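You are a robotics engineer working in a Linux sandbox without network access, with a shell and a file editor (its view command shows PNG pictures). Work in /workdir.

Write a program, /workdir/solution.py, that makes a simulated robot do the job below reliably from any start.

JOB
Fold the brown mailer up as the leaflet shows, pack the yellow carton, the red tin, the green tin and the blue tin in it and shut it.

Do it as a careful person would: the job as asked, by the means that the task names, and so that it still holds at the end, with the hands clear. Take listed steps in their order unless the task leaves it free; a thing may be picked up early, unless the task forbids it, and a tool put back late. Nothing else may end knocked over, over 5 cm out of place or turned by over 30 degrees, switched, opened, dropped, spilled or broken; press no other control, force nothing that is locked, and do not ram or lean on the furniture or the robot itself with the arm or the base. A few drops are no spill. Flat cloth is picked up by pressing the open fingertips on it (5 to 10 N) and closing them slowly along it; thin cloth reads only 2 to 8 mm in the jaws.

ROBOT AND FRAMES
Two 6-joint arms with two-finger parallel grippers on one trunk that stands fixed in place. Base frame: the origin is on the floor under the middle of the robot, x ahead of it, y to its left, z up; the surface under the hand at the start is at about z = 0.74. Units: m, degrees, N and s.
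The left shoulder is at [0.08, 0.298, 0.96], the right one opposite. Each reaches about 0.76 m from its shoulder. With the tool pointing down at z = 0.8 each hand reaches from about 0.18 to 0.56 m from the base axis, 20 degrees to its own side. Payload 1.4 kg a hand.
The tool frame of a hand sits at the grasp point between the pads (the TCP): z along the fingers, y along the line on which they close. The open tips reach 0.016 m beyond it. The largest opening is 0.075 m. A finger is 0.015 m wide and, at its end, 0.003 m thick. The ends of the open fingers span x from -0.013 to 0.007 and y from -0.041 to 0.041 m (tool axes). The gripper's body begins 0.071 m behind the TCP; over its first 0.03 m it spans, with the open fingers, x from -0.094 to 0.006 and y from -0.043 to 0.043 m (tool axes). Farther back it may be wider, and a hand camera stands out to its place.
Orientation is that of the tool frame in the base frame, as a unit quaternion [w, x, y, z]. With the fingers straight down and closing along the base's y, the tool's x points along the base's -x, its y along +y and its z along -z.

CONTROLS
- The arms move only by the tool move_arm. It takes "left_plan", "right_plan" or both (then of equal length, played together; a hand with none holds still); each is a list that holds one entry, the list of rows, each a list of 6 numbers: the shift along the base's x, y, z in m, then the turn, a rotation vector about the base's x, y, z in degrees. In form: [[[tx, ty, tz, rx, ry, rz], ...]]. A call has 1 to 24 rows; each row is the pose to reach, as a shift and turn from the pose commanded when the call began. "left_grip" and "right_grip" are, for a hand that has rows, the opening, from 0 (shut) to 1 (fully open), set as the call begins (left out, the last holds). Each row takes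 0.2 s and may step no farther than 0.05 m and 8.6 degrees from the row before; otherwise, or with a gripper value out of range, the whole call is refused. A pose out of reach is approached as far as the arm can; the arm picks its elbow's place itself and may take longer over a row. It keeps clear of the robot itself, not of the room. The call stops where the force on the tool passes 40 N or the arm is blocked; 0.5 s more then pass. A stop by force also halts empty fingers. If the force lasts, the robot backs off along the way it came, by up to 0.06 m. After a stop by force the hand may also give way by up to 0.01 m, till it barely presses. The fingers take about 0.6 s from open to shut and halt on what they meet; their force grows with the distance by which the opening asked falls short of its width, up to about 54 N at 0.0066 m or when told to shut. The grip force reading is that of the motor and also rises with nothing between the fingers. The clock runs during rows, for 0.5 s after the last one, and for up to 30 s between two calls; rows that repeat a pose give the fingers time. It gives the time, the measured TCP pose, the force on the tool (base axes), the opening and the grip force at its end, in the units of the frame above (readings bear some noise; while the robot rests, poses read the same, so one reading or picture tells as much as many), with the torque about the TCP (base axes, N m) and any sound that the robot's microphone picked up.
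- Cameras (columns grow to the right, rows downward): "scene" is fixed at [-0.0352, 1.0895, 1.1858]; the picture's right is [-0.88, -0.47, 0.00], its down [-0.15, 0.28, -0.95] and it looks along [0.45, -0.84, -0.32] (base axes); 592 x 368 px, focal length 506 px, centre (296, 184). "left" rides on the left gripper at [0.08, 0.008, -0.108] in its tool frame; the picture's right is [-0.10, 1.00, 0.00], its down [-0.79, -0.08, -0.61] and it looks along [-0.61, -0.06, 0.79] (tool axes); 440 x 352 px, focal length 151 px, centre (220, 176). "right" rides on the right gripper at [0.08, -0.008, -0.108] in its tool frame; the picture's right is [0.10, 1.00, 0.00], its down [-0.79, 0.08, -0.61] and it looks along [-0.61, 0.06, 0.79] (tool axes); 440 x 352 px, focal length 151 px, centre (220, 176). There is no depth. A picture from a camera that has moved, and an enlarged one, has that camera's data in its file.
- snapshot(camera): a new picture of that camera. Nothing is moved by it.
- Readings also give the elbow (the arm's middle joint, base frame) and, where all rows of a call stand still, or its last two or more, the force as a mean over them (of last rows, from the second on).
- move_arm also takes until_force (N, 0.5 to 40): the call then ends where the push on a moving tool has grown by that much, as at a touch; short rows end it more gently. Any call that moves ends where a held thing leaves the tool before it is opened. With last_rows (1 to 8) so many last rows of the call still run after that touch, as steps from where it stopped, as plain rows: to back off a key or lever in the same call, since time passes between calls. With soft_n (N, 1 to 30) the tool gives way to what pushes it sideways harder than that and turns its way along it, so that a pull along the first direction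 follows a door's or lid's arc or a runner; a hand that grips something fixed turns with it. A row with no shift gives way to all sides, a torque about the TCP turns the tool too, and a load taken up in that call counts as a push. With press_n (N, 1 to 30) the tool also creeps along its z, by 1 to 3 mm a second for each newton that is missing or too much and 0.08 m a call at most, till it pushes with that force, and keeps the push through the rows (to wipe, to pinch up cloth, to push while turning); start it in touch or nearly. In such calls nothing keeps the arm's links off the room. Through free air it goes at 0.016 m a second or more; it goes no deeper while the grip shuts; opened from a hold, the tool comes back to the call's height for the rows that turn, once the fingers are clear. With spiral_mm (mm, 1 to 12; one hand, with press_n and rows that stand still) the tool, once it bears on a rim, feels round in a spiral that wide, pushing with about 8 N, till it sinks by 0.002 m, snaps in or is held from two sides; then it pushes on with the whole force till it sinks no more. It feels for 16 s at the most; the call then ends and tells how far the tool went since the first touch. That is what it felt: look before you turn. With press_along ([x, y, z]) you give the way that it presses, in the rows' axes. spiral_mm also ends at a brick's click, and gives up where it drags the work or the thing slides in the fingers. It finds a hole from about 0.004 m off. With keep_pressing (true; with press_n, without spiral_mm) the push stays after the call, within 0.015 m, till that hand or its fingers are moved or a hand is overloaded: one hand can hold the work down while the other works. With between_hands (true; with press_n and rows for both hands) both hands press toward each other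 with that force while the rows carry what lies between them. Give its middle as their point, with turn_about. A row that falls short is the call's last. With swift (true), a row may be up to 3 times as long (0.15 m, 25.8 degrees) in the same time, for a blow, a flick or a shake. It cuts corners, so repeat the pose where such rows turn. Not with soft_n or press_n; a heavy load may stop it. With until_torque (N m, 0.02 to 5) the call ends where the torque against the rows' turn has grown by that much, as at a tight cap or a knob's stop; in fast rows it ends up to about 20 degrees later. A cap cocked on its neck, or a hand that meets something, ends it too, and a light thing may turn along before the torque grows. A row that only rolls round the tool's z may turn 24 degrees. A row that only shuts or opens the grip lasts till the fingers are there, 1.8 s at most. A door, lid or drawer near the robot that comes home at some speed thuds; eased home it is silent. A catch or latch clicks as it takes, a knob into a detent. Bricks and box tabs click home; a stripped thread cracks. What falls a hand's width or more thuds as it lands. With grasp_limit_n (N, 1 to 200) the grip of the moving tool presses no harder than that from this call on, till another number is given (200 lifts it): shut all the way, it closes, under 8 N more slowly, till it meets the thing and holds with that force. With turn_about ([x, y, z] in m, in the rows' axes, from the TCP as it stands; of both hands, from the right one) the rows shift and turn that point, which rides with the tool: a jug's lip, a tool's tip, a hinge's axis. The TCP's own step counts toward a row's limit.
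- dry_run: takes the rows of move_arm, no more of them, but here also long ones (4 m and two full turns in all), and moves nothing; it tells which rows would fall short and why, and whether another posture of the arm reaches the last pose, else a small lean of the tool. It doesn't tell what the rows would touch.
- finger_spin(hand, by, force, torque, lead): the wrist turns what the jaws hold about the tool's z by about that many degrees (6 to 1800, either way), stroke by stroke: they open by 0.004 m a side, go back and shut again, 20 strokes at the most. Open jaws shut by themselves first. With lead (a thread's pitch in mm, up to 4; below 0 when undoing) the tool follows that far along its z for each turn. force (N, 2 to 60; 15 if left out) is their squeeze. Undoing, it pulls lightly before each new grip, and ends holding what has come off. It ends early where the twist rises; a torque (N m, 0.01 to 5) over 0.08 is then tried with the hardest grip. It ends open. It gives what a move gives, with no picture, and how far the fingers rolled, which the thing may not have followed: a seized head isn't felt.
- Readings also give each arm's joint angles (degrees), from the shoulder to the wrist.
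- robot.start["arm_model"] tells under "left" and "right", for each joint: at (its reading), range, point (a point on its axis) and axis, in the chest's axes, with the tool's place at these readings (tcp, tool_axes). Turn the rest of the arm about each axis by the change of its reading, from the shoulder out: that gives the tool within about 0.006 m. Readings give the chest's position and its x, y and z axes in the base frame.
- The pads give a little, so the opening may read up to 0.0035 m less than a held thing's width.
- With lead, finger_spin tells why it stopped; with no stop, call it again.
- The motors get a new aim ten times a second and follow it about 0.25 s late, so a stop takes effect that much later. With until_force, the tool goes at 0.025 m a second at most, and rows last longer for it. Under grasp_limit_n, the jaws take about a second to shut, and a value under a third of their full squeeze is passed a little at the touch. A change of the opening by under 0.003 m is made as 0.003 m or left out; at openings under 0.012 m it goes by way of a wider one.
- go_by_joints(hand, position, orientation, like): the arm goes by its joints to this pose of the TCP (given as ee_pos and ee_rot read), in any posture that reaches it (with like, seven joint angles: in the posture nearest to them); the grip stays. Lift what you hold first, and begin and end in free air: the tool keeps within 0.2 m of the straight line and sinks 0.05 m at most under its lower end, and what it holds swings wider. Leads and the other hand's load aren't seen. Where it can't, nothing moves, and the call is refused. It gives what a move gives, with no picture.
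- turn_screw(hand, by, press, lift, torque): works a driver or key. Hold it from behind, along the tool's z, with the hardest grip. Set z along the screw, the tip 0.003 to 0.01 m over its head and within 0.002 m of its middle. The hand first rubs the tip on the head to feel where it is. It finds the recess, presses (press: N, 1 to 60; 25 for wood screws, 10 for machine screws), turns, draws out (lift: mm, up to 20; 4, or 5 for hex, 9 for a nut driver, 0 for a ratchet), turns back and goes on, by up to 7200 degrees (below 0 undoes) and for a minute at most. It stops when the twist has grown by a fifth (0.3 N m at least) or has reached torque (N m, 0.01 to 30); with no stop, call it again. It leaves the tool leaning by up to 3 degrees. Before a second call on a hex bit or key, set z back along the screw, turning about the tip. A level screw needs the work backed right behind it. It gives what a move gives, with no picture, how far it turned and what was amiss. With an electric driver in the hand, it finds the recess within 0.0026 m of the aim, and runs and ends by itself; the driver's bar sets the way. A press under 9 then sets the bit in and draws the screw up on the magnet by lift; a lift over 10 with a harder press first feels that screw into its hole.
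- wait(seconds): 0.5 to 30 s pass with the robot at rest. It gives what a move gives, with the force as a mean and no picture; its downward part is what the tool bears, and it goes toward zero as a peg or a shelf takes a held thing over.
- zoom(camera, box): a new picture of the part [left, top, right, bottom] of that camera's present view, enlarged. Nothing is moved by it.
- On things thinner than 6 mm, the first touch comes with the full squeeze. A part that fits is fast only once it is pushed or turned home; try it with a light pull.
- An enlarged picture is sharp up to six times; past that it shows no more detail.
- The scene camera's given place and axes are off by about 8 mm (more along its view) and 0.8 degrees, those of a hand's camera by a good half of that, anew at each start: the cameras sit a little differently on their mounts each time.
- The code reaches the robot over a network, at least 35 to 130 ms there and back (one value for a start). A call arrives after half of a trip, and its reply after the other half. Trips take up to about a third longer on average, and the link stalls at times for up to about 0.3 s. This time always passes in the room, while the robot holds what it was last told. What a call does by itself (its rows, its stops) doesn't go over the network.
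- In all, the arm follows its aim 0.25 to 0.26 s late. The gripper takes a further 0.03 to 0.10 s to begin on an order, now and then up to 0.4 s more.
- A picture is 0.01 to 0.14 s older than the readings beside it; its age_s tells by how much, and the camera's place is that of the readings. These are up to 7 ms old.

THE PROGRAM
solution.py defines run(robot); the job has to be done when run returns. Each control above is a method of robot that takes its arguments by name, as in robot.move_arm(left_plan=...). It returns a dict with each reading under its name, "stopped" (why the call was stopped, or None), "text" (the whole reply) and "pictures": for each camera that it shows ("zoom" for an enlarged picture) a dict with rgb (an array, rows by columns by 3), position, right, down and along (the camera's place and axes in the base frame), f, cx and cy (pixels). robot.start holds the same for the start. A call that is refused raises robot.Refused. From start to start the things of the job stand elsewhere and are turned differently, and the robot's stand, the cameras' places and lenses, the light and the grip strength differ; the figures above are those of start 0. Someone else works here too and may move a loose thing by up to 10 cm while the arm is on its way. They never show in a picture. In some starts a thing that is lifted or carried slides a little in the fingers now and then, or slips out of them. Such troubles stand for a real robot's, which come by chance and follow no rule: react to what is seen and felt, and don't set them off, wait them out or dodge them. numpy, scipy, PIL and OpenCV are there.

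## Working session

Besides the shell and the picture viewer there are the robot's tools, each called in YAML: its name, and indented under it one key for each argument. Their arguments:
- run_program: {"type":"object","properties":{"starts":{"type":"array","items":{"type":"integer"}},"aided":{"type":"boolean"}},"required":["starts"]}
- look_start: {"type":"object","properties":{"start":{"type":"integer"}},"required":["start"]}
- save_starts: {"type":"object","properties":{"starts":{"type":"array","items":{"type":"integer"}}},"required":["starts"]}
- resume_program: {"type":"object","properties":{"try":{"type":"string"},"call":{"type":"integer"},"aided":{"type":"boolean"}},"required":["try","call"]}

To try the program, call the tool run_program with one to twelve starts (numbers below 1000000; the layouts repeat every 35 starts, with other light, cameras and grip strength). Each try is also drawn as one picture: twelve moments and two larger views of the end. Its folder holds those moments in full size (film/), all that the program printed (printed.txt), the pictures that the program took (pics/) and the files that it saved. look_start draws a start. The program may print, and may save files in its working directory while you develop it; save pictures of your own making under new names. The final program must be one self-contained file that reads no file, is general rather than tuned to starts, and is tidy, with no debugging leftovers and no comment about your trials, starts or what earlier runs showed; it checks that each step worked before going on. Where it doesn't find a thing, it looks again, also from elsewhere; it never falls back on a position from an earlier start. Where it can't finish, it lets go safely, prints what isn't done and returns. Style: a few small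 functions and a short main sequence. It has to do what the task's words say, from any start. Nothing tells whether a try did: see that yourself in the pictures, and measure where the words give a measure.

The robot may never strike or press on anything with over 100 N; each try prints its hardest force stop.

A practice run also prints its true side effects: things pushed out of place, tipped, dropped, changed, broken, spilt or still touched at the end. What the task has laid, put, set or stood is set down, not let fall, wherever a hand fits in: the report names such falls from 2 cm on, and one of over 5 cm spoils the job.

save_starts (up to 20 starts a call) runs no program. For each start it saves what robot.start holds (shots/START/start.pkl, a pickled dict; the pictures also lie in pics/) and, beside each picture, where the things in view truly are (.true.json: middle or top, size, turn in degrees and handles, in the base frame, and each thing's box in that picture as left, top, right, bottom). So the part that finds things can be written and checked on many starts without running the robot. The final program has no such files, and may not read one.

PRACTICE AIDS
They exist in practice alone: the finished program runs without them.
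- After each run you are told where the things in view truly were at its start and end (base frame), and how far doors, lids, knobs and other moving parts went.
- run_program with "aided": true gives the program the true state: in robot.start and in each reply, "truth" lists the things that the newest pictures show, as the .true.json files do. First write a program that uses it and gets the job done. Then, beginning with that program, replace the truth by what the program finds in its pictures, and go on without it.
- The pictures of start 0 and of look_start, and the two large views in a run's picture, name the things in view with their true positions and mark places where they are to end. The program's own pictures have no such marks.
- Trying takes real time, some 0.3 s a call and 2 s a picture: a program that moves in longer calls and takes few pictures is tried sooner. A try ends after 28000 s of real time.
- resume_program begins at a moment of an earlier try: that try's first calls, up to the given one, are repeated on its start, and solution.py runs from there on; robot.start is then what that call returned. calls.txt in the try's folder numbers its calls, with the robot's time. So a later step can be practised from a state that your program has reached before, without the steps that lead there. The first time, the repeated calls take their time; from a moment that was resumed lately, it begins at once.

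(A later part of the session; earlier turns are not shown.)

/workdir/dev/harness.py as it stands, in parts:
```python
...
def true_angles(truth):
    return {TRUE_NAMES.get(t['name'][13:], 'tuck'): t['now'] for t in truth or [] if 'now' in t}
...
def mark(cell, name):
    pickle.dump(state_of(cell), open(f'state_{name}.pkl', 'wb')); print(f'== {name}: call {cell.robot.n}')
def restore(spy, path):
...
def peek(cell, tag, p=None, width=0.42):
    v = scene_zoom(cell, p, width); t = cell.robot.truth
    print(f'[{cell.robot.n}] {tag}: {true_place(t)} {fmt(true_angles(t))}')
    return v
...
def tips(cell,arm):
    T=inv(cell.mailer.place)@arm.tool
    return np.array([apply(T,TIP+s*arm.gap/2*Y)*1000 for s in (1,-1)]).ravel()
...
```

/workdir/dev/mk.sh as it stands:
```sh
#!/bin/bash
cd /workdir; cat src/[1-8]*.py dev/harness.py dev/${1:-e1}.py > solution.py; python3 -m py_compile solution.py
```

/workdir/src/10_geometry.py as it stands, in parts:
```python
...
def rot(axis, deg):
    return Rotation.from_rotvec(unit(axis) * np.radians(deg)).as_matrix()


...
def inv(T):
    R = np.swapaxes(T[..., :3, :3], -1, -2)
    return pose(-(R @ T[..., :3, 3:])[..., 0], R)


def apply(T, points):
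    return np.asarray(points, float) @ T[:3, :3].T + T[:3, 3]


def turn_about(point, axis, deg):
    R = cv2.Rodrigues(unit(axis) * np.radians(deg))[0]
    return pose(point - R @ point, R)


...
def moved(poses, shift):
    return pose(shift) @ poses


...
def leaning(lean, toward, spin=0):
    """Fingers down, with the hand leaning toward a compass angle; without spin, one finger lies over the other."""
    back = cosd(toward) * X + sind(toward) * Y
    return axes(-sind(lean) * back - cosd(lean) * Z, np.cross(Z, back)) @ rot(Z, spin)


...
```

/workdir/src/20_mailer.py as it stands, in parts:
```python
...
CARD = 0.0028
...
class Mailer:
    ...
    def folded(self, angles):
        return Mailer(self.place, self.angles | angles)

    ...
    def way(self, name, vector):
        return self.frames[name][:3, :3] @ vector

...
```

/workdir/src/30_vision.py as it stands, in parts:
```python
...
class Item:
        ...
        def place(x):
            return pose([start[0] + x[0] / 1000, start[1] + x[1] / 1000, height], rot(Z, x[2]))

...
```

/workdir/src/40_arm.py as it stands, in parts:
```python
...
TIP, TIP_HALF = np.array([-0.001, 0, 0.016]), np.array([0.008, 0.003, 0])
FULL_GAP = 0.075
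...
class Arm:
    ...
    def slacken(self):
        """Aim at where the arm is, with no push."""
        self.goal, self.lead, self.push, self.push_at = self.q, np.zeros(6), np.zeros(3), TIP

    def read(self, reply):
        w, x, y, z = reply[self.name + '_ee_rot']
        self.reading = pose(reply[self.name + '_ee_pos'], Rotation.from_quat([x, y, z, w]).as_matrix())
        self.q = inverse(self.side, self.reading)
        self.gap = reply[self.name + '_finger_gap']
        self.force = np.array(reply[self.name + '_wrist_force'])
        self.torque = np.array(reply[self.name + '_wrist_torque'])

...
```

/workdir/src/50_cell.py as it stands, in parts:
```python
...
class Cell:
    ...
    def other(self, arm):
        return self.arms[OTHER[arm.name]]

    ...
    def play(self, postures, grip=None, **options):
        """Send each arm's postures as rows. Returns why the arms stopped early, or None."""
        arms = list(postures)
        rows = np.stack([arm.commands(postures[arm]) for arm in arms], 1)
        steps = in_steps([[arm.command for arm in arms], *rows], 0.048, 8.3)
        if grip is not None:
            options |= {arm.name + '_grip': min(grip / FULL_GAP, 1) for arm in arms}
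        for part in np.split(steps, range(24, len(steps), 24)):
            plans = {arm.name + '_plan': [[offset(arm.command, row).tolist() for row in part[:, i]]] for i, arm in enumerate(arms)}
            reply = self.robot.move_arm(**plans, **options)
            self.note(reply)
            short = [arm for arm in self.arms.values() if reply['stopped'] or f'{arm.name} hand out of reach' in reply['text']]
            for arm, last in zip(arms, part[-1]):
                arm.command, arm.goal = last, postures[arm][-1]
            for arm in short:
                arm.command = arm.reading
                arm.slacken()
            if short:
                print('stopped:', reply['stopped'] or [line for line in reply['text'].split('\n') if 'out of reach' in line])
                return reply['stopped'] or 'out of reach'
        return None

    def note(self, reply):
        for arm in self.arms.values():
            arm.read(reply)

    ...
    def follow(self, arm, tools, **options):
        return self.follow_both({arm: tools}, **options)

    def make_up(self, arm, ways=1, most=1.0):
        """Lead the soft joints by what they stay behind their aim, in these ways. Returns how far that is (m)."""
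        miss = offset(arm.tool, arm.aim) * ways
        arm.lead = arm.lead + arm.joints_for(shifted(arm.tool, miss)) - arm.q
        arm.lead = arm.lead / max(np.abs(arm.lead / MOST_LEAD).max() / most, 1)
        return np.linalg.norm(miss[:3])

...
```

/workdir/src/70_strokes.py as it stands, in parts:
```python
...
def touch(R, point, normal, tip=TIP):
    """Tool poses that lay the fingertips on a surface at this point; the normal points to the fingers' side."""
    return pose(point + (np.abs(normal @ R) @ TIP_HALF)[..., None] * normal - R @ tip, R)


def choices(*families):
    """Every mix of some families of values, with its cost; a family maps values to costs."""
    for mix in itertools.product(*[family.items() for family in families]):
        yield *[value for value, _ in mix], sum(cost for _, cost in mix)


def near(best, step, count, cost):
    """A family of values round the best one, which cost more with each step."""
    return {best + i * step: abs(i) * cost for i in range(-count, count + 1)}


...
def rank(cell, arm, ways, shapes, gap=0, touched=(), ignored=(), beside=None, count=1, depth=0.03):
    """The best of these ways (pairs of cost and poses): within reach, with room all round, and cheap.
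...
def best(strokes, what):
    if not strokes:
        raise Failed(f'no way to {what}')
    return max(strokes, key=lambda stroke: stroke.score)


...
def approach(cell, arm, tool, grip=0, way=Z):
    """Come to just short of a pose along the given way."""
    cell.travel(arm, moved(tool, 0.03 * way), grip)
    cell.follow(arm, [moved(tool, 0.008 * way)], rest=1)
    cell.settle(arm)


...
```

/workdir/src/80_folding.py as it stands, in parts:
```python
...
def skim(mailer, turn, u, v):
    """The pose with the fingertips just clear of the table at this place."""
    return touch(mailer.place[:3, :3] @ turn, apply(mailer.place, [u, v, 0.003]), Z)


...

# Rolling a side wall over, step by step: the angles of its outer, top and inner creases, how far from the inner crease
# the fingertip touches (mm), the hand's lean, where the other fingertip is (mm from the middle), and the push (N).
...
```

```bash
cd /workdir && cat dev/harness.py dev/lib.py dev/e8.py dev/e6.py dev/e11.py dev/e12.py dev/e13.py
```

```text
import pickle, time, traceback, os
np.set_printoptions(precision=1, suppress=True, linewidth=200)
LOG = []
TRUE_NAMES = {'front wall': 'front', 'back wall': 'back', 'lid': 'lid'}
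for _s in SIDE:
    TRUE_NAMES.update({_s + ' front ear': _s + ' front ear', _s + ' back ear': _s + ' back ear', _s + ' lid wing': _s + ' wing',
                       _s + ' outer wall': _s + ' outer', _s + ' wall top': _s + ' top', _s + ' inner wall': _s + ' inner'})
def short(n): return ''.join(w[0] for w in n.split()).upper() if ' ' in n else n
def true_angles(truth):
    return {TRUE_NAMES.get(t['name'][13:], 'tuck'): t['now'] for t in truth or [] if 'now' in t}
def xyyaw(T): return np.array([T[0, 3] * 1000, T[1, 3] * 1000, angle(T[1, 0], T[0, 0])])
def fmt(a, least=1.5): return ' '.join(f'{short(k)}={v:.0f}' for k, v in a.items() if abs(v) > least)
class Spy:
    def __init__(self, robot):
        self._r, self.start, self.Refused, self.n, self.cell, self.truth = robot, robot.start, robot.Refused, 0, None, None
    def __getattr__(self, name):
        def call(**kw):
            r = getattr(self._r, name)(**kw); self.n += 1
            if r.get('pictures'): self.truth = r.get('truth')
            c = self.cell
            for line in r['text'].split('\n'):
                if any(w in line for w in ('click', 'thud', 'crack', 'sound', 'heard')): print('   SOUND', self.n, line)
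            e = dict(n=self.n, name=name, kw=kw, r=dict(r))
            if c is not None and r.get('pictures') and c.mailer is not None:
                e['tools'] = {h: a.tool for h, a in c.arms.items()}; e['cams'] = {h: a.camera for h, a in c.arms.items()}; e['cams']['scene'] = c.scene.camera
                e['mailer'] = (c.mailer.place, dict(c.mailer.angles)); e['q'] = {h: a.q for h, a in c.arms.items()}
            LOG.append(e)
            return r
        return call
def state_of(cell):
    return dict(arms={h: dict(a.__dict__) for h, a in cell.arms.items()}, n=cell.robot.n, mailer=(cell.mailer.place, cell.mailer.angles),
                scene=dict(cell.scene.__dict__), items={k: dict(v.__dict__) for k, v in cell.items.items()},
                rest={k: v for k, v in cell.__dict__.items() if k not in ('robot', 'arms', 'scene', 'mailer', 'items', 'sightings')})
def mark(cell, name):
    pickle.dump(state_of(cell), open(f'state_{name}.pkl', 'wb')); print(f'== {name}: call {cell.robot.n}')
def restore(spy, path):
    s = pickle.load(open(path, 'rb')); cell = Cell.__new__(Cell); cell.__dict__.update(s['rest']); cell.robot = spy; spy.n = s['n']
    def make(cls, d):
        o = cls.__new__(cls); o.__dict__.update(d); return o
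    cell.arms = {h: make(Arm, d) for h, d in s['arms'].items()}; cell.scene = make(View, s['scene']); cell.mailer = Mailer(*s['mailer'])
    cell.items = {k: make(Item, d) for k, d in s['items'].items()}; spy.cell = cell
    for a in cell.arms.values():
        if not hasattr(a,'goal'): a.slacken()
    return cell
def scene_zoom(cell, p=None, width=0.42):
    s = cell.scene; p = cell.mailer.place[:3, 3] + [0, 0, 0.04] if p is None else p
    u, v = s.project(p); w = s.f * width / apply(inv(s.camera), p)[2] / 2; h = w * 368 / 592
    u = np.clip(u, w, 592 - w); v = np.clip(v, h, 368 - h)
    return View(cell.robot.zoom(camera='scene', box=[int(u - w), int(v - h), int(u + w), int(v + h)])['pictures']['zoom'], s.camera, (0.3, 0.03))
def true_place(truth):
    m = [t for t in truth or [] if t['name'] == 'brown mailer']
    return (np.array([m[0]['centre'][0] * 1000, m[0]['centre'][1] * 1000, (m[0]['yaw'] + 270) % 360 - 180, m[0]['centre'][2] * 1000, m[0]['tilt']])) if m else None
def peek(cell, tag, p=None, width=0.42):
    v = scene_zoom(cell, p, width); t = cell.robot.truth
    print(f'[{cell.robot.n}] {tag}: {true_place(t)} {fmt(true_angles(t))}')
    return v
def run(robot):
    spy = Spy(robot)
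    try:
        experiment(spy)
    except Exception:
        print(traceback.format_exc(limit=-3))
    finally:
        pickle.dump(LOG, open('log.pkl', 'wb'))
def pick(cell, arm, paths, gap=0):
    """paths: dict name -> list of tool poses; choose by room."""
    best=None
    other=cell.other(arm)
    for k,p in paths.items():
        q=arm.joints_for(np.array(p)); b=arm.balls(q,gap)
        s=min(joint_room(q).min()/400, cell.fixed_gaps(b).min(), ball_gaps(coarse(b),coarse(other.balls(other.q))).min(),0.04)
        if best is None or s>best[0]+1e-4: best=(s,k,p)
    print('   pick',arm.name,best[1],f'{best[0]*1000:.0f}')
    return best[2]
def at(p,R,tip=TIP): return pose(np.asarray(p)-R@tip,R)
def up(T,d): return pose([0,0,d])@T
def patched(spy):
    cell = restore(spy,'/workdir/runs/008_start14/state_cal.pkl')
    for a in cell.arms.values(): a.eye=pose([0.0026,0,-0.0029])@a.eye
    return cell
def true_mailer(cell):
    p=true_place(cell.robot.truth)
    return p
def tang(cell,name,c=None,w=0.2):
    scene_zoom(cell,c,w); return true_angles(cell.robot.truth).get(name)
def resync(cell,bias=np.array([-4,-1,-0.5])):
    p=true_place(cell.robot.truth)[:3]+bias; cell.mailer=Mailer(on_table(p[0]/1000,p[1]/1000,p[2]),cell.mailer.angles)
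def sync(cell,p=None):
    scene_zoom(cell,p); cell.mailer=cell.mailer.folded(true_angles(cell.robot.truth)); resync(cell)
def pinch_pose(shape,name,along,radius,slant,sign):
    out,axis=shape.way(name,PANELS[name].out),shape.way(name,PANELS[name].axis)
    z=-out*cosd(slant)+axis*sind(slant); y=sign*shape.way(name,Z)
    R=np.stack([np.cross(y,z),y,z],-1)
    return pose(shape.point(name,along,radius)-R@TIP,R)
def true_items(cell):
    v=cell.robot.snapshot(camera='scene')
    for t in v['truth']:
        if t['name'] in GOODS: cell.items[t['name']]=Item(t['name'],on_table(t['centre'][0]-0.004,t['centre'][1]-0.001,t['yaw']))
def spots(us,vs,c=100): return {(u,v):abs(u-us[0])*c+abs(v-vs[0])*c for u in us for v in vs}
def vlook(cell,loose=None,slide=(15,5),scene=True,tag='look'):
    views=[cell.view(a) for a in cell.arms.values()]+([scene_zoom(cell,width=0.6)] if scene else [])
    M=fit_mailer(views,cell.mailer,loose,slide); t=cell.robot.truth
    print(f'[{cell.robot.n}] {tag}: seen {xyyaw(M.place)} {fmt(M.angles)} agree {M.agree} | true {true_place(t)} {fmt(true_angles(t))}')
    cell.mailer=M
def tsync(cell):
    cell.mailer=cell.mailer.folded(true_angles(cell.robot.truth))
def tips(cell,arm):
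    T=inv(cell.mailer.place)@arm.tool
    return np.array([apply(T,TIP+s*arm.gap/2*Y)*1000 for s in (1,-1)]).ravel()
def all_true(cell):
    """Angles from all newest pictures."""
    t={}
    for e in LOG[-6:]:
        if e['r'].get('pictures'): t.update(true_angles(e['r'].get('truth')))
    return t
def tlook(cell,guess={},scene=True):
    cell.mailer=cell.mailer.folded(guess)
    vlook(cell,{k:4 for k,v in cell.mailer.angles.items() if abs(v)>3},scene=scene)
    t=all_true(cell); print('      all true:',fmt(t)); cell.mailer=cell.mailer.folded({k:v for k,v in t.items()})
import glob,pickle,json,sys,os
for f in sorted(glob.glob('/workdir/src/*.py')): exec(open(f).read())
from PIL import Image
np.set_printoptions(precision=2,suppress=True,linewidth=200)
def rundir(run):
    return sorted(glob.glob('/workdir/runs/*'))[-1] if run=='last' else glob.glob('/workdir/runs/'+run+'*')[0]
def load(run='last'):
    return pickle.load(open(rundir(run)+'/log.pkl','rb'))
def shot(s):
    d=pickle.load(open(f'/workdir/shots/{s}/start.pkl','rb')); T={}
    for c in ('scene','left','right'):
        for t in json.load(open(f'/workdir/shots/{s}/pics/000_{c}.true.json'))['things']: T[t['name']]=t
    return d,T
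def xyyaw(T): return np.array([T[0,3]*1000,T[1,3]*1000,angle(T[1,0],T[0,0])])
def why_not(cell, arm, ways, shapes, gap=0, touched=(), ignored=(), beside=None, count=1, depth=0.03, top=6):
    cost, tools = (np.array(column) for column in zip(*ways)); joints = arm.joints_for(tools); reach = joint_room(joints).min(1)
    keep=np.nonzero(reach>3)[0][:1500]; print(len(ways),'ways',len(keep),'in reach; best reach',reach.max())
    if not len(keep):
        i=reach.argmax(); print(joints[i]); return []
    cats={}
    for step,shape in enumerate(shapes):
        centres, radii = balls = arm.balls(joints[keep, step], np.broadcast_to(gap,len(shapes))[step])
        back = np.r_[np.tile(TIP[2] - FINGER[:, 2], 2), np.ones(len(radii) - 2 * len(FINGER))]
        g={'fixed':cell.fixed_gaps(balls),'table':(centres[..., 2] - TABLE - radii)[:, back > 0.03].min(1) * 2}
        for n in PANELS:
            if n in ignored: continue
            m=back>depth if n in touched else back>-1
            g[n]=(shape.clearance(centres[:,m],[n])-radii[m]).min(1)
        if beside is not None: g['beside']=(ball_gaps(coarse(balls), beside) - 0.014) / 2
        for k,v in g.items(): cats[k,step]=v
    keys=list(cats); A=np.array([cats[k] for k in keys])*1000
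    for j in np.argsort(-A.min(0))[:top]:
        o=np.argsort(A[:,j])[:4]; print(keep[j],'cost',cost[keep[j]],'reach %.0f'%reach[keep[j]],tools[keep[j],0,:3,2],tools[keep[j],0,:3,0],[(keys[i],round(A[i,j],1)) for i in o])
    return []
def experiment(spy):
    t0=time.time()
    cell=Cell(spy); spy.cell=cell
    views=[cell.scene]+[View(spy.start['pictures'][h]) for h in SIDE]
    cell.mailer,share=find_blank(views); cell.leaflet=find_leaflet(cell.scene)
    calibrate(cell)
    vlook(cell)
    mark(cell,'cal'); print('real',time.time()-t0, time.time()%1000)
def experiment(spy):
    cell = patched(spy)
    for a in cell.arms.values(): a.load=np.zeros((0,4))
    cell.leaflet=find_leaflet(cell.scene); print(xyyaw(cell.leaflet))
    true_items(cell); print({k:xyyaw(v.place) for k,v in cell.items.items()})
    for a in cell.arms.values(): cell.park(a)
    for name,(x,y) in (('yellow carton',(0.42,-0.6)),('blue tin',(0.30,-0.6)),('green tin',(0.42,0.45))):
        move_item(cell,cell.items[name],[(0,on_table(x,y,a)) for a in range(0,360,30)])
    true_items(cell); print({k:xyyaw(v.place) for k,v in cell.items.items()})
    for a in cell.arms.values(): cell.park(a)
    mark(cell,'cleared')
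    drag(cell,on_table(0.40,-0.06,-38)); peek(cell,'dragged')
    for a in cell.arms.values(): cell.park(a)
    M=fit_mailer([cell.view(a) for a in cell.arms.values()],cell.mailer,slide=(15,5)); print(xyyaw(M.place),M.agree); cell.mailer=M
    mark(cell,'dragged')
def go(cell,arm,tools,most=1,look=False):
    for t in tools:
        why=cell.shove(arm,[t],most); print('  ',arm.force,cell.other(arm).force,offset(arm.tool,t)[:3]*1000,why)
        if look: peek(cell,'step')
def show(cell,s,h): print(f'{s.score:.1f} {h.score:.1f}',s.tools[0][:3,2],h.tools[0][:3,2],apply(inv(cell.mailer.place),apply(h.tools[0],TIP))*1000,h.gaps[0])
def experiment(spy):
    cell = restore(spy,'/workdir/runs/048_start14/state_pried.pkl')
    arm=cell.arms['left']
    s,h=with_hold(cell,front_wall_ways(cell,arm),spots((0.04,0.055),(0,-0.04,0.04)),'front'); show(cell,s,h)
    cell.park(arm); hold_down(cell,h,24); print(h.arm.force,tips(cell,h.arm))
    approach(cell,arm,s.tools[0]); cell.follow(arm,s.tools[:2],pace=0.006); cell.shove(arm,s.tools[2:-2]); go(cell,arm,s.tools[[-2,-1,-1]],1.3,True)
    cell.robot.wait(seconds=10); peek(cell,'end'); arm.slacken()
    cell.follow(arm,s.tools[-2:-7:-1]); let_go(cell,arm,-0.06*arm.tool[:3,2]); let_go(cell,h.arm,-0.08*h.arm.tool[:3,2])
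    tlook(cell,{'front':87,'left front ear':-12,'right front ear':-12})
    mark(cell,'front')
    arm=cell.arms['right']
    s,h=with_hold(cell,lid_lift_ways(cell,arm),spots((0,-0.015),(0.03,0.06,0)),'lid'); show(cell,s,h)
    cell.park(arm); hold_down(cell,h); print(h.arm.force,tips(cell,h.arm))
    approach(cell,arm,s.tools[0]); cell.follow(arm,s.tools[:3],pace=0.006); cell.shove(arm,s.tools[3:],0.5); cell.robot.wait(seconds=5); peek(cell,'lifted')
    arm.slacken(); cell.follow(arm,s.tools[[5,4]]); let_go(cell,arm,-0.08*arm.tool[:3,2]); let_go(cell,h.arm,0.08*Z)
    tlook(cell,{'back':50,'right wing':25})
    mark(cell,'lifted')
    s,h=with_hold(cell,back_wall_ways(cell,arm),spots((0,0.02,-0.02),(0.19,0.205)),'back'); show(cell,s,h)
    hold_down(cell,h,24); print(h.arm.force,tips(cell,h.arm))
    approach(cell,arm,s.tools[0],way=-s.tools[0][:3,2]); cell.follow(arm,s.tools[:2],pace=0.006); cell.shove(arm,s.tools[2:-2]); go(cell,arm,s.tools[[-2,-1,-1]],1.3,True)
    cell.robot.wait(seconds=10); peek(cell,'end'); arm.slacken()
    cell.follow(arm,s.tools[-2:-7:-1]); let_go(cell,arm,-0.08*arm.tool[:3,2]); let_go(cell,h.arm,0.08*Z)
    tlook(cell,{'back':88,'left back ear':-15,'right back ear':-15})
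    mark(cell,'back')
    goal=on_table(0.395,-0.06,0)
    for i in range(3):
        if np.max(np.divide(distance(cell.mailer.place,goal),(0.012,3)))<1: break
        drag(cell,goal); vlook(cell,{'back':2,'front':2,'lid':2},slide=(20,8))
    mark(cell,'pose2')
    for side in SIDE:
        pry_up(cell,side+' inner',0.0643,{0:0,-0.008:1})
        tlook(cell,{side+' inner':16})
    mark(cell,'inners')
    arm=cell.arms['right']
    s,h=with_hold(cell,flap_ways(cell,arm,'right wing',(0.218,-0.127),-24),spots((0,-0.02,0.02),(0.06,0.03)),'wing'); show(cell,s,h)
    cell.park(arm); hold_down(cell,h); turn_flap(cell,s); let_go(cell,h.arm,0.08*Z); tlook(cell,{'right wing':-8})
    mark(cell,'wing')
def go(cell,arm,tools,most=1,look=False):
    for t in tools:
        why=cell.shove(arm,[t],most); print('  ',arm.force,cell.other(arm).force,offset(arm.tool,t)[:3]*1000,why)
        if look: peek(cell,'step')
def show(cell,s,h): print(f'{s.score:.1f} {h.score:.1f}',s.tools[0][:3,2],h.tools[0][:3,2],apply(inv(cell.mailer.place),apply(h.tools[0],TIP))*1000,h.gaps[0])
def experiment(spy):
    cell = restore(spy,'/workdir/runs/051_start14/state_back.pkl')
    arm=cell.arms['right']
    s,h=with_hold(cell,flap_ways(cell,arm,'right wing',(0.205,-0.127),-24),spots((0,-0.02,0.02),(0.06,0.03,0.15)),'wing'); show(cell,s,h)
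    cell.park(arm); hold_down(cell,h); turn_flap(cell,s); let_go(cell,h.arm,0.08*Z); tlook(cell,{'right wing':-8})
    mark(cell,'wing')
    goal=on_table(0.39,-0.06,0)
    for i in range(3):
        if np.max(np.divide(distance(cell.mailer.place,goal),(0.012,3)))<1: break
        drag(cell,goal); vlook(cell,{'back':2,'front':2,'lid':2},slide=(20,8))
    mark(cell,'pose2')
    for side in SIDE:
        pry_up(cell,side+' inner',0.0643,{0:0,-0.008:1})
        tlook(cell,{side+' inner':16})
    mark(cell,'inners')
    for side in SIDE:
        arm=cell.arms[side]
        ss=[best(ear_ways(cell,arm,e),'ear') for e in ('front','back')]
        h=best(hold_ways(cell,cell.other(arm),ss,spots((0,-0.02,0.02),(0,-0.03*arm.side,-0.06*arm.side))),'hold')
        print([s.score for s in ss],h.score,h.tools[0][:3,2],apply(inv(cell.mailer.place),apply(h.tools[0],TIP))*1000)
        cell.park(arm); hold_down(cell,h); print(h.arm.force,tips(cell,h.arm))
        for e in ('front','back'):
            s=best(ear_ways(cell,arm,e),'ear'); print(s.tools[0][:3,2],s.tools[-1][:3,2])
            sweep(cell,s,2,8,0.5,way=-s.tools[0][:3,2])
            cell.follow(arm,s.tools[-2:-6:-1]); let_go(cell,arm,-0.05*arm.tool[:3,2]); peek(cell,'released')
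            tlook(cell,{f'{side} {e} ear':85},scene=False)
        let_go(cell,h.arm,-0.08*h.arm.tool[:3,2])
        mark(cell,side+'ears')
def show(cell,s,h): print(f'{s.score:.1f} {h.score:.1f}',s.tools[0][:3,2],s.tools[-1][:3,2],h.tools[0][:3,2],apply(inv(cell.mailer.place),apply(h.tools[0],TIP))*1000,h.gaps[0])
def experiment(spy):
    cell = restore(spy,'/workdir/runs/052_start14/state_rightears.pkl')
    arm=cell.arms['left']
    ups=[best(upright_ways(cell,arm,e),'upright') for e in ('back','front')]
    real=cell.mailer; cell.mailer=real.folded({'front':88,'back':88})
    s=best(side_wall_ways(cell,arm),'side')
    h=best(hold_ways(cell,cell.other(arm),ups+[s],spots((0,-0.02,0.02),(-0.03*arm.side,-0.06*arm.side))),'hold'); show(cell,s,h)
    cell.mailer=real
    cell.park(arm); hold_down(cell,h); print(h.arm.force,tips(cell,h.arm))
    for e,u in zip(('back','front'),ups):
        approach(cell,arm,u.tools[0]); cell.follow(arm,u.tools[1:],pace=0.003,rest=2); peek(cell,'pushed')
        cell.follow(arm,u.tools[:1],pace=0.004); let_go(cell,arm,-0.03*arm.tool[:3,2]); cell.mailer=cell.mailer.folded({e:88}); peek(cell,'left')
    mark(cell,'upright')
    p=apply(cell.mailer.place,[0,0.1,0.06])
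    def st(tag): print('  ',tips(cell,arm),arm.force,f'{arm.gap*1000:.1f}'); peek(cell,tag,p,0.25)
    approach(cell,arm,s.tools[0]); cell.follow(arm,s.tools[:2],pace=0.006)
    for i,(t,g) in enumerate(zip(s.tools[2:],s.gaps[2:])):
        why=cell.follow(arm,[t],grip=g,pace=0.008,grasp_limit_n=15); cell.make_up(arm,[1,1,i<6,1,1,1],0.5)
        if i>3: st('wrap')
        if i==6: mark(cell,'astride')
    mark(cell,'wrapped')
    cell.follow(arm,[t],grip=0,rest=5,grasp_limit_n=15); st('squeezed')
    cell.follow(arm,[moved(t,-0.004*Z)],rest=2); st('down')
    cell.follow(arm,[moved(t,-0.004*Z)],rest=4,grip=0,grasp_limit_n=30); st('hard')
    mark(cell,'hard')
    cell.follow(arm,[t],grip=0.02,rest=3,grasp_limit_n=200); st('eased')
```

```bash
cd /workdir && python3 - <<'E'
s=open('src/80_folding.py').read()
i=s.index('# Rolling a side wall over')
s=s[:i]+'''# Raising a side, step by step: the angles of its outer, top and inner creases, the hand's lean, and its push (N).
RAISE = [(15, 4, 40, 54, 0), (35, 5, 35, 50, 0), (60, 5, 33, 42, 0), (80, 5, 33, 35, 0), (90, 8, 36, 30, 4),
         (90, 25, 38, 26, 10), (90, 50, 40, 20, 14), (90, 75, 42, 14, 14), (90, 90, 45, 10, 14)]
# Rolling it over with the jaws astride: the same angles, the lean, and the air at the outer fingertip (m).
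ROLL = [(70, 62, 30, 30, 0.012), (82, 72, 35, 26, 0.008), (88, 80, 42, 22, 0.004), (90, 86, 52, 17, 0.002),
        (90, 88, 64, 11, 0.001), (90, 90, 74, 5, 0), (90, 90, 84, 0, 0)]


def side_shape(mailer, side, outer, top, inner):
    ears = {f'{side} {end} ear': max(mailer.angles[f'{side} {end} ear'], outer) for end in ('front', 'back')}
    return mailer.folded({side + ' outer': outer, side + ' top': top, side + ' inner': inner} | ears)


def rank_side(cell, arm, ways, shapes, gaps=0):
    return rank(cell, arm, ways, shapes, gaps, [arm.name + ' inner'], depth=0.075, count=3,
                ignored=[f'{arm.name} {part}' for part in ('outer', 'top', 'front ear', 'back ear')])


def side_turn(arm, lean, pitch):
    return rot(Y, -pitch * (1 - lean / 54)) @ leaning(lean, arm.side * 90, 90 - 90 * arm.side)


def side_choices():
    return choices(near(0, 0.0125, 2, 1.5), {0: 0, 7: 1, 14: 2, 21: 3.5, 28: 5})


def side_raise_ways(cell, arm):
    """Ways to wedge the shut fingers under an inner wall, to raise the side, and to bend its narrow top over the ears."""
    mailer, name = cell.mailer, arm.name + ' inner'
    shapes = [side_shape(mailer, arm.name, *step[:3]) for step in RAISE]
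    edge, ways = abs(apply(inv(mailer.place), mailer.point(name, 0, 0.0633))[1]), []
    for along, pitch, cost in side_choices():
        turns = [side_turn(arm, step[3], pitch) for step in RAISE]
        ways.append((cost, [skim(mailer, turns[0], along, arm.side * v) for v in (edge + 0.008, 0.215, 0.186)]
                     + [touch(mailer.place[:3, :3] @ turn, shape.point(name, along, 0.009, -CARD / 2), -shape.way(name, Z))
                        for shape, turn in zip(shapes, turns)]))
    return rank_side(cell, arm, ways, [mailer] + [mailer.folded({name: bend}) for bend in (30, 48)] + shapes)


def side_roll_ways(cell, arm):
    """Ways to roll a raised side's inner wall down with one finger, while the other comes to bear on the outer wall."""
    mailer, inner, outer = cell.mailer, arm.name + ' inner', arm.name + ' outer'
    shapes = [mailer] + [side_shape(mailer, arm.name, *step[:3]) for step in ROLL]
    steps, ways = [(34, 0.012)] + [step[3:] for step in ROLL], []
    for along, pitch, cost in side_choices():
        path, gaps = [], []
        for shape, (lean, air) in zip(shapes, steps):
            R, point = mailer.place[:3, :3] @ side_turn(arm, lean, pitch), shape.point(inner, along, 0.044, -CARD / 2)
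            outward = -shape.way(outer, Z)
            gap = (shape.point(outer, 0, 0, -CARD / 2 - air) - point) @ outward / abs(R[:, 1] @ outward)
            gaps.append(min(gap, FULL_GAP))
            path.append(touch(R, point, -shape.way(inner, Z), TIP - arm.side * (gaps[-1] / 2 + 0.003) * Y))
        ways.append((cost, path))
    return rank_side(cell, arm, ways, shapes, gaps)
'''
open('src/80_folding.py','w').write(s)
E
cat > dev/e14.py <<'E'
def experiment(spy):
    cell = restore(spy,'/workdir/runs/060_start14/state_broken.pkl')
    arm=cell.arms['left']; name='left inner'
    p=apply(cell.mailer.place,[0,0.11,0.05])
    def st(tag): print('  ',tips(cell,arm),arm.force,cell.other(arm).force,f'{arm.gap*1000:.1f}'); peek(cell,tag,p,0.25)
    cell.robot.wait(seconds=5); st('start')
    arm.slacken(); o=cell.mailer.way('base',arm.side*Y)
    cell.follow(arm,[arm.aim,moved(arm.aim,0.012*Z+0.01*o),moved(arm.aim,0.02*Z+0.04*o),moved(arm.aim,0.04*Z+0.06*o)]); st('released')
    cell.mailer=cell.mailer.folded(true_angles(spy.truth)); mark(cell,'released')
    s=best(side_roll_ways(cell,arm),'side'); print(s.score,s.gaps*1000)
    approach(cell,arm,s.tools[0],s.gaps[0])
    for i,(t,g,step) in enumerate(zip(s.tools[1:],s.gaps[1:],ROLL)):
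        cell.follow(arm,[t],grip=g,grasp_limit_n=15); cell.make_up(arm,[1,1,i<4,1,1,1],0.5)
        st(str(step))
    mark(cell,'wrapped')
    cell.follow(arm,[t],grip=0,rest=5,grasp_limit_n=20); st('squeezed')
    cell.follow(arm,[moved(t,-0.004*Z)],rest=2); st('down')
    cell.follow(arm,[t],grip=0.03,rest=3,grasp_limit_n=200); st('eased')
    cell.follow(arm,[moved(t,0.06*Z)],grip=0.05,rest=1); st('up')
    mark(cell,'left')
E
dev/mk.sh e14; tail -5 runs/060_start14/calls.txt; grep -n "^ *60[4-8]" runs/060_start14/calls.txt
```

```text
602 988.0 s zoom
603 989.0 s move_arm
604 989.1 s zoom
605 994.7 s wait
606 994.8 s zoom
604:604 989.1 s zoom
605:605 994.7 s wait
606:606 994.8 s zoom
```

resume_program:
  try: "060_start14"
  call: 606
  aided: true

```text
start 14: the program ran to its end; ended at 1033 s after 31 calls; force stops 0; side effects: mailer is still touched; mailer left inner is still touched; picture: runs/062_start14/film.png
truly, at the start (base frame, m): brown mailer middle [0.372, 0.043, 0.741], turned -92.0 degrees; yellow carton middle [0.529, -0.175, 0.751], turned -54.0 degrees; brown mailer inside top [0.376, 0.043, 0.743], turned -92.0 degrees; red tin middle [0.313, 0.359, 0.75], turned 120.0 degrees; green tin middle [0.526, 0.245, 0.75], turned -123.0 degrees; blue tin middle [0.27, -0.25, 0.75], turned -76.0 degrees; brown mailer right front ear middle [0.272, -0.082, 0.741], turned to -0.0 degrees (shut 90.0, open 0.0); brown mailer right outer wall middle [0.367, -0.093, 0.741], turned to 0.0 degrees (shut 90.0, open 0.0); brown mailer front wall middle [0.276, 0.047, 0.741], turned to 0.0 degrees (shut 90.0, open 0.0); brown mailer right wall top middle [0.365, -0.129, 0.741], turned to 0.0 degrees (shut 90.0, open 0.0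); brown mailer right inner wall middle [0.364, -0.164, 0.741], turned to 0.0 degrees (shut 90.0, open 0.0); brown mailer left front ear middle [0.282, 0.175, 0.741], turned to -0.0 degrees (shut 90.0, open 0.0); brown mailer left outer wall middle [0.378, 0.179, 0.741], turned to 0.0 degrees (shut 90.0, open 0.0); brown mailer left wall top middle [0.379, 0.215, 0.741], turned to 0.0 degrees (shut 90.0, open 0.0); brown mailer right back ear middle [0.462, -0.089, 0.741], turned to 0.0 degrees (shut 90.0, open 0.0); brown mailer left inner wall middle [0.381, 0.25, 0.741], turned to 0.0 degrees (shut 90.0, open 0.0)
truly, at the end (base frame, m): brown mailer middle [0.399, -0.054, 0.741], turned -92.0 degrees; yellow carton middle [0.427, -0.598, 0.751], turned 0.0 degrees; brown mailer inside top [0.403, -0.054, 0.743], turned -92.0 degrees; red tin middle [0.313, 0.359, 0.75], turned 120.0 degrees; green tin middle [0.422, 0.448, 0.75], turned 90.0 degrees; blue tin middle [0.305, -0.603, 0.75], turned 32.0 degrees; brown mailer left inner wall middle [0.402, 0.046, 0.811], turned to 49.8 degrees (shut 90.0, open 0.0); brown mailer left wall top middle [0.403, 0.079, 0.802], turned to 57.2 degrees (shut 90.0, open 0.0); brown mailer left front ear middle [0.364, 0.05, 0.775], turned to 84.8 degrees (shut 90.0, open 0.0); brown mailer right front ear middle [0.358, -0.156, 0.775], turned to 83.4 degrees (shut 90.0, open 0.0); brown mailer front wall middle [0.332, -0.052, 0.774], turned to 84.4 degrees (shut 90.0, open 0.0); brown mailer right back ear middle [0.433, -0.157, 0.773], turned to 85.8 degrees (shut 90.0, open 0.0); brown mailer left outer wall middle [0.403, 0.065, 0.77], turned to 61.6 degrees (shut 90.0, open 0.0); brown mailer back wall middle [0.464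, -0.056, 0.774], turned to 88.5 degrees (shut 90.0, open 0.0); brown mailer left back ear middle [0.438, 0.046, 0.773], turned to 87.0 degrees (shut 90.0, open 0.0); brown mailer right outer wall middle [0.396, -0.19, 0.742], turned to 0.1 degrees (shut 90.0, open 0.0)
truly, parts that move: brown mailer right front ear turns from 90 (shut) to 0 (open) degrees: -0 at the start, -0 to 83.5 on the way, 83.4 at the end; brown mailer right outer wall turns from 90 (shut) to 0 (open) degrees: 0 at the start, 0 to 0.2 on the way, 0.1 at the end; brown mailer front wall turns from 90 (shut) to 0 (open) degrees: 0 at the start, 0 to 84.4 on the way, 84.4 at the end; brown mailer right wall top turns from 90 (shut) to 0 (open) degrees: 0 at the start, 0 to 0 on the way, 0 at the end; brown mailer right inner wall turns from 90 (shut) to 0 (open) degrees: 0 at the start, 0 to 0 on the way, 0 at the end; brown mailer left front ear turns from 90 (shut) to 0 (open) degrees: -0 at the start, -0 to 97.6 on the way, 84.8 at the end; brown mailer left outer wall turns from 90 (shut) to 0 (open) degrees: 0 at the start, 0 to 91 on the way, 61.6 at the end; brown mailer left wall top turns from 90 (shut) to 0 (open) degrees: 0 at the start, 0 to 89.3 on the way, 57.2 at the end
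5.8 154.4 101.9] [ 1.5 -1.8 -1.2] [-2.7 -2.2 23. ] 0.0
[610] released: [399. -54.  -2. 741.   0.] LI=24 RFE=83 LT=52 front=84 RBE=86 back=85 LFE=84 LO=49
== released: call 610
7.0 [62.  64.8 61.6 53.5 42.6 31.8 21.9 14.3]
   [-22.  137.2  50.6 -25.5  81.   83.8] [-3.4  2.4  2.6] [-2.3 -1.1 22.3] 65.3
[617] (70, 62, 30, 30, 0.012): [399. -54.  -2. 741.   0.] LI=29 LT=68 LFE=85 LO=63 RFE=83 front=84 RBE=86 LBE=85 back=84
   [-21.9 119.1  39.2 -25.3  63.1  66.6] [-4.8  3.1  2.7] [-2.  -1.4 22.1] 62.5
[619] (82, 72, 35, 26, 0.008): [399. -54.  -2. 741.   0.] LI=32 LFE=87 LT=75 LO=76 RFE=83 front=84 LBE=94 RBE=86 back=84
   [-22.1 106.7  33.  -24.7  57.6  54.2] [2.5 1.  9.3] [-2.5 -1.  21.7] 53.5
[621] (88, 80, 42, 22, 0.004): [399. -54.  -2. 741.   0.] LFE=89 LT=61 LI=51 LO=89 RFE=83 LBE=114 front=84 RBE=86 back=88
   [-22.8 105.3  31.2 -25.2  59.3  46.5] [-1.9  7.7 22.2] [-2.  -2.4 22.2] 48.6
[623] (90, 86, 52, 17, 0.002): [399. -54.  -2. 741.   0.] LFE=98 LI=76 LT=44 LO=91 LBE=113 RFE=83 front=84 RBE=86 back=89
stopped: stopped in row 1 (left hand): the held thing left the tool; the commanded pose is now the measured one
   [-22.5 107.4  22.4 -23.7  76.4  28. ] [-3.6  2.2  0.4] [ 0.4 -1.2  4.5] 31.5
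[625] (90, 88, 64, 11, 0.001): [399. -54.  -2. 742.   0.] LFE=89 LI=70 LO=88 LT=83 LBE=90 RFE=83 front=84 RBE=86 back=89
   [-24.4 105.3  24.  -24.8  84.2  25.6] [ 2.2 -0.7  2.7] [-0.9 -0.7  3.9] 21.2
[627] (90, 90, 74, 5, 0): [399. -54.  -2. 741.   0.] LFE=90 LI=76 LO=89 LT=89 LBE=90 RFE=83 front=84 RBE=86 back=89
   [-24.9 105.4  24.7 -24.8  85.1  25. ] [-2.8  5.6  5.6] [-1.  -0.8  4.1] 20.3
[629] (90, 90, 84, 0, 0): [399. -54.  -2. 741.   0.] LFE=90 LI=79 LO=90 LT=86 LBE=90 RFE=83 front=84 RBE=86 back=89
== wrapped: call 629
   [-24.5 105.3  24.9 -24.4  85.3  25. ] [-3.4  4.2  3.4] [-1.3 -1.   4.8] 20.0
[631] squeezed: [399. -54.  -2. 741.   0.] LFE=90 LI=83 LO=90 LT=83 LBE=90 RFE=83 front=84 RBE=86 back=89
   [-24.9 105.5  24.2 -24.8  85.9  24.3] [ 1.7 -1.5 12.2] [-0.3 -0.9  4.5] 19.6
[633] down: [399. -54.  -2. 741.   0.] LFE=90 LI=83 LO=90 LT=82 LBE=90 RFE=83 front=84 RBE=86 back=89
   [-24.4 109.2  23.9 -24.3  79.3  24.1] [ 0.6 -1.2  1.7] [-0.9 -1.2  4.4] 29.9
[635] eased: [399. -54.  -2. 741.   0.] LFE=89 LI=77 LO=89 LT=82 LBE=90 RFE=83 front=84 RBE=86 back=89
   [-26.  121.6  81.5 -26.1  71.7  81.1] [ 2.2 -1.7 -2.5] [-1.8 -1.6  3.5] 49.9
[637] up: [399. -54.  -2. 741.   0.] LI=50 LT=57 LFE=85 RFE=83 front=84 RBE=86 LO=62 back=88 LBE=87
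== left: call 637
```

```bash
cd /workdir && python3 - <<'E'
s=open('src/50_cell.py').read()
old=s[s.index("            for arm in short:\n                arm.command = arm.reading"):s.index("                return reply['stopped'] or 'out of reach'")]
new='''            for arm in short:
                arm.command = arm.reading
                if arm in arms or not arm.push.any():
                    arm.slacken()
            for arm in short:
                if arm.push.any():
                    self.play({arm: np.array([arm.goal] * 2)})
            if short:
                print('stopped:', reply['stopped'] or [line for line in reply['text'].split('\\n') if 'out of reach' in line])
'''
s=s.replace(old,new); open('src/50_cell.py','w').write(s)
E
cat > dev/e14.py <<'E'
def experiment(spy):
    cell = restore(spy,'/workdir/runs/062_start14/state_wrapped.pkl')
    arm=cell.arms['left']; name='left inner'; h=cell.other(arm)
    p=apply(cell.mailer.place,[0,0.11,0.05])
    def st(tag): print('  ',tips(cell,arm),arm.force,cell.other(arm).force,f'{arm.gap*1000:.1f}'); peek(cell,tag,p,0.25)
    h.push=-22*Z; cell.follow(h,[h.aim],rest=2)
    t=arm.aim
    cell.follow(arm,[t],grip=0.03,rest=3,grasp_limit_n=200); st('eased')
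    t=moved(t,-0.016*Z+cell.mailer.way('base',-0.008*Y))
    cell.follow(arm,[t],rest=1); st('low')
    mark(cell,'low')
    t=moved(t,cell.mailer.way('base',0.003*Y))
    cell.follow(arm,[t],grip=0,rest=5,grasp_limit_n=15); st('15')
    t=moved(t,cell.mailer.way('base',0.005*Y))
    cell.follow(arm,[t],grip=0,rest=5,grasp_limit_n=30); st('30')
    for a in (8,-8,8,-8,0):
        cell.follow(arm,[turn_about(apply(t,TIP),t[:3,1],a)@t],rest=1); st(f'wiggle {a}')
    mark(cell,'wiggled')
    cell.follow(arm,[t],grip=0.03,rest=3,grasp_limit_n=200); st('eased')
    cell.follow(arm,[moved(t,0.08*Z)],grip=0.05,rest=1); st('up')
E
dev/mk.sh e14
```

```text
(no output)
```

resume_program:
  try: "062_start14"
  call: 629
  aided: true

```text
start 14: the program ran to its end; ended at 1046 s after 23 calls; force stops 0; side effects: mailer is still touched; picture: runs/063_start14/film.png
truly, at the start (base frame, m): brown mailer middle [0.372, 0.043, 0.741], turned -92.0 degrees; yellow carton middle [0.529, -0.175, 0.751], turned -54.0 degrees; brown mailer inside top [0.376, 0.043, 0.743], turned -92.0 degrees; red tin middle [0.313, 0.359, 0.75], turned 120.0 degrees; green tin middle [0.526, 0.245, 0.75], turned -123.0 degrees; blue tin middle [0.27, -0.25, 0.75], turned -76.0 degrees; brown mailer right front ear middle [0.272, -0.082, 0.741], turned to -0.0 degrees (shut 90.0, open 0.0); brown mailer right outer wall middle [0.367, -0.093, 0.741], turned to 0.0 degrees (shut 90.0, open 0.0); brown mailer front wall middle [0.276, 0.047, 0.741], turned to 0.0 degrees (shut 90.0, open 0.0); brown mailer right wall top middle [0.365, -0.129, 0.741], turned to 0.0 degrees (shut 90.0, open 0.0); brown mailer right inner wall middle [0.364, -0.164, 0.741], turned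 to 0.0 degrees (shut 90.0, open 0.0); brown mailer left front ear middle [0.282, 0.175, 0.741], turned to -0.0 degrees (shut 90.0, open 0.0); brown mailer left outer wall middle [0.378, 0.179, 0.741], turned to 0.0 degrees (shut 90.0, open 0.0); brown mailer left wall top middle [0.379, 0.215, 0.741], turned to 0.0 degrees (shut 90.0, open 0.0); brown mailer right back ear middle [0.462, -0.089, 0.741], turned to 0.0 degrees (shut 90.0, open 0.0); brown mailer left inner wall middle [0.381, 0.25, 0.741], turned to 0.0 degrees (shut 90.0, open 0.0)
truly, at the end (base frame, m): brown mailer middle [0.399, -0.054, 0.741], turned -92.0 degrees; yellow carton middle [0.427, -0.598, 0.751], turned 0.0 degrees; brown mailer inside top [0.403, -0.054, 0.743], turned -92.0 degrees; red tin middle [0.313, 0.359, 0.75], turned 120.0 degrees; green tin middle [0.422, 0.448, 0.75], turned 90.0 degrees; blue tin middle [0.305, -0.603, 0.75], turned 32.0 degrees; brown mailer left wall top middle [0.402, 0.046, 0.807], turned to 77.9 degrees (shut 90.0, open 0.0); brown mailer left front ear middle [0.364, 0.047, 0.775], turned to 89.5 degrees (shut 90.0, open 0.0); brown mailer right front ear middle [0.358, -0.156, 0.775], turned to 83.4 degrees (shut 90.0, open 0.0); brown mailer left inner wall middle [0.402, 0.042, 0.776], turned to 101.3 degrees (shut 90.0, open 0.0); brown mailer front wall middle [0.332, -0.052, 0.774], turned to 84.1 degrees (shut 90.0, open 0.0); brown mailer left outer wall middle [0.402, 0.049, 0.774], turned to 89.7 degrees (shut 90.0, open 0.0); brown mailer right back ear middle [0.434, -0.157, 0.774], turned to 85.8 degrees (shut 90.0, open 0.0); brown mailer back wall middle [0.465, -0.056, 0.774], turned to 86.5 degrees (shut 90.0, open 0.0); brown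 mailer right outer wall middle [0.396, -0.19, 0.742], turned to 0.1 degrees (shut 90.0, open 0.0); brown mailer left lid wing middle [0.476, 0.06, 0.87], turned to 0.0 degrees (shut 90.0, open 0.0)
truly, parts that move: brown mailer right front ear turns from 90 (shut) to 0 (open) degrees: -0 at the start, -0 to 83.4 on the way, 83.4 at the end; brown mailer right outer wall turns from 90 (shut) to 0 (open) degrees: 0 at the start, 0 to 0.2 on the way, 0.1 at the end; brown mailer front wall turns from 90 (shut) to 0 (open) degrees: 0 at the start, 0 to 84.4 on the way, 84.1 at the end; brown mailer right wall top turns from 90 (shut) to 0 (open) degrees: 0 at the start, -1.1 to 0 on the way, -1.1 at the end; brown mailer right inner wall turns from 90 (shut) to 0 (open) degrees: 0 at the start, 0 to 0 on the way, 0 at the end; brown mailer left front ear turns from 90 (shut) to 0 (open) degrees: -0 at the start, -0 to 97.6 on the way, 89.5 at the end; brown mailer left outer wall turns from 90 (shut) to 0 (open) degrees: 0 at the start, 0 to 91 on the way, 89.7 at the end; brown mailer left wall top turns from 90 (shut) to 0 (open) degrees: 0 at the start, 0 to 89.3 on the way, 77.9 at the end
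   [-23.9 108.9  24.3 -23.9  78.7  24.6] [-2.5  1.3  2.6] [-2.4 -1.6 23.1] 30.2
[632] eased: [399. -54.  -2. 741.   0.] LFE=89 LI=73 LO=89 LT=84 RFE=83 front=84 RBE=86 back=89
   [-25.3 106.1   9.4 -25.5  75.7   9.1] [-2.9  3.8  2.7] [-2.  -1.6 23.6] 30.4
[634] low: [399. -54.  -2. 741.   0.] LFE=90 LI=74 LO=89 LT=87 RFE=83 front=84 RBE=86 back=89
== low: call 634
   [-25.6 104.7   9.2 -25.6  84.9   8.9] [ 4.9 -1.7  2.9] [-2.4 -0.8 22.3] 19.8
[636] 15: [399. -54.  -2. 741.   0.] LFE=90 LI=96 LO=90 LT=74 RFE=83 front=84 RBE=86 back=89
   [-25.1 105.3   8.  -25.1  96.7   7.8] [-2.8  3.8  2.6] [-1.2 -1.2 23.8] 8.6
[638] 30: [399. -54.  -2. 741.   0.] LFE=90 LO=90 LI=103 LT=77 RFE=83 front=84 RBE=86 back=89
   [-26.  106.2   8.3 -25.9  97.4   8.1] [-6.6  4.2  2. ] [-2.4 -1.5 23.7] 8.8
[640] wiggle 8: [399. -54.  -2. 741.   0.] LFE=90 LO=90 LI=103 LT=77 RFE=83 front=84 RBE=86 back=87
   [-24.1 104.8   7.7 -24.   96.2   7.5] [4.9 0.1 2.5] [-2.5 -2.  23.3] 8.6
[642] wiggle -8: [399. -54.  -2. 741.   0.] LFE=90 LO=90 LI=103 LT=77 RFE=83 front=84 RBE=86 back=87
   [-26.8 105.5   8.1 -26.7  96.7   7.9] [-5.6  5.2  1.3] [-1.6 -1.6 23.4] 8.8
[644] wiggle 8: [399. -54.  -2. 741.   0.] LFE=90 LO=90 LI=103 LT=77 RFE=83 front=84 RBE=86 back=86
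   [-24.1 104.6   7.5 -24.1  96.    7.4] [ 5.6 -0.8  3.5] [-1.9 -1.7 23.4] 8.6
[646] wiggle -8: [399. -54.  -2. 741.   0.] LFE=90 LO=90 LI=102 LT=78 RFE=83 front=84 RBE=86 back=86
   [-25.2 105.4   7.7 -25.1  96.6   7.5] [-5.2  4.5  0.6] [-1.8 -1.3 23.6] 8.8
[648] wiggle 0: [399. -54.  -2. 741.   0.] LFE=90 LO=90 LI=102 LT=78 RFE=83 front=84 RBE=86 back=86
== wiggled: call 648
   [-25.3 114.2   7.4 -25.2  84.3   7. ] [-0.5  1.  -0.9] [-2.3 -2.6 24.2] 29.9
[650] eased: [399. -54.  -2. 741.   0.] LFE=90 LO=90 LI=101 LT=78 RFE=83 front=84 RBE=86 back=86
   [-25.1 123.7  86.2 -25.2  73.8  85.4] [ 0.9 -0.3 -2.9] [-1.4 -1.3 23.7] 49.9
[652] up: [399. -54.  -2. 741.   0.] LT=78 LFE=90 RFE=83 LI=101 front=84 LO=90 RBE=86 back=86
```

```bash
cd /workdir && head -12 runs/063*/printed.txt
```

```text
   [-23.9 108.9  24.3 -23.9  78.7  24.6] [-2.5  1.3  2.6] [-2.4 -1.6 23.1] 30.2
[632] eased: [399. -54.  -2. 741.   0.] LFE=89 LI=73 LO=89 LT=84 RFE=83 front=84 RBE=86 back=89
   [-25.3 106.1   9.4 -25.5  75.7   9.1] [-2.9  3.8  2.7] [-2.  -1.6 23.6] 30.4
[634] low: [399. -54.  -2. 741.   0.] LFE=90 LI=74 LO=89 LT=87 RFE=83 front=84 RBE=86 back=89
== low: call 634
   [-25.6 104.7   9.2 -25.6  84.9   8.9] [ 4.9 -1.7  2.9] [-2.4 -0.8 22.3] 19.8
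[636] 15: [399. -54.  -2. 741.   0.] LFE=90 LI=96 LO=90 LT=74 RFE=83 front=84 RBE=86 back=89
   [-25.1 105.3   8.  -25.1  96.7   7.8] [-2.8  3.8  2.6] [-1.2 -1.2 23.8] 8.6
[638] 30: [399. -54.  -2. 741.   0.] LFE=90 LO=90 LI=103 LT=77 RFE=83 front=84 RBE=86 back=89
   [-26.  106.2   8.3 -25.9  97.4   8.1] [-6.6  4.2  2. ] [-2.4 -1.5 23.7] 8.8
[640] wiggle 8: [399. -54.  -2. 741.   0.] LFE=90 LO=90 LI=103 LT=77 RFE=83 front=84 RBE=86 back=87
   [-24.1 104.8   7.7 -24.   96.2   7.5] [4.9 0.1 2.5] [-2.5 -2.  23.3] 8.6
```

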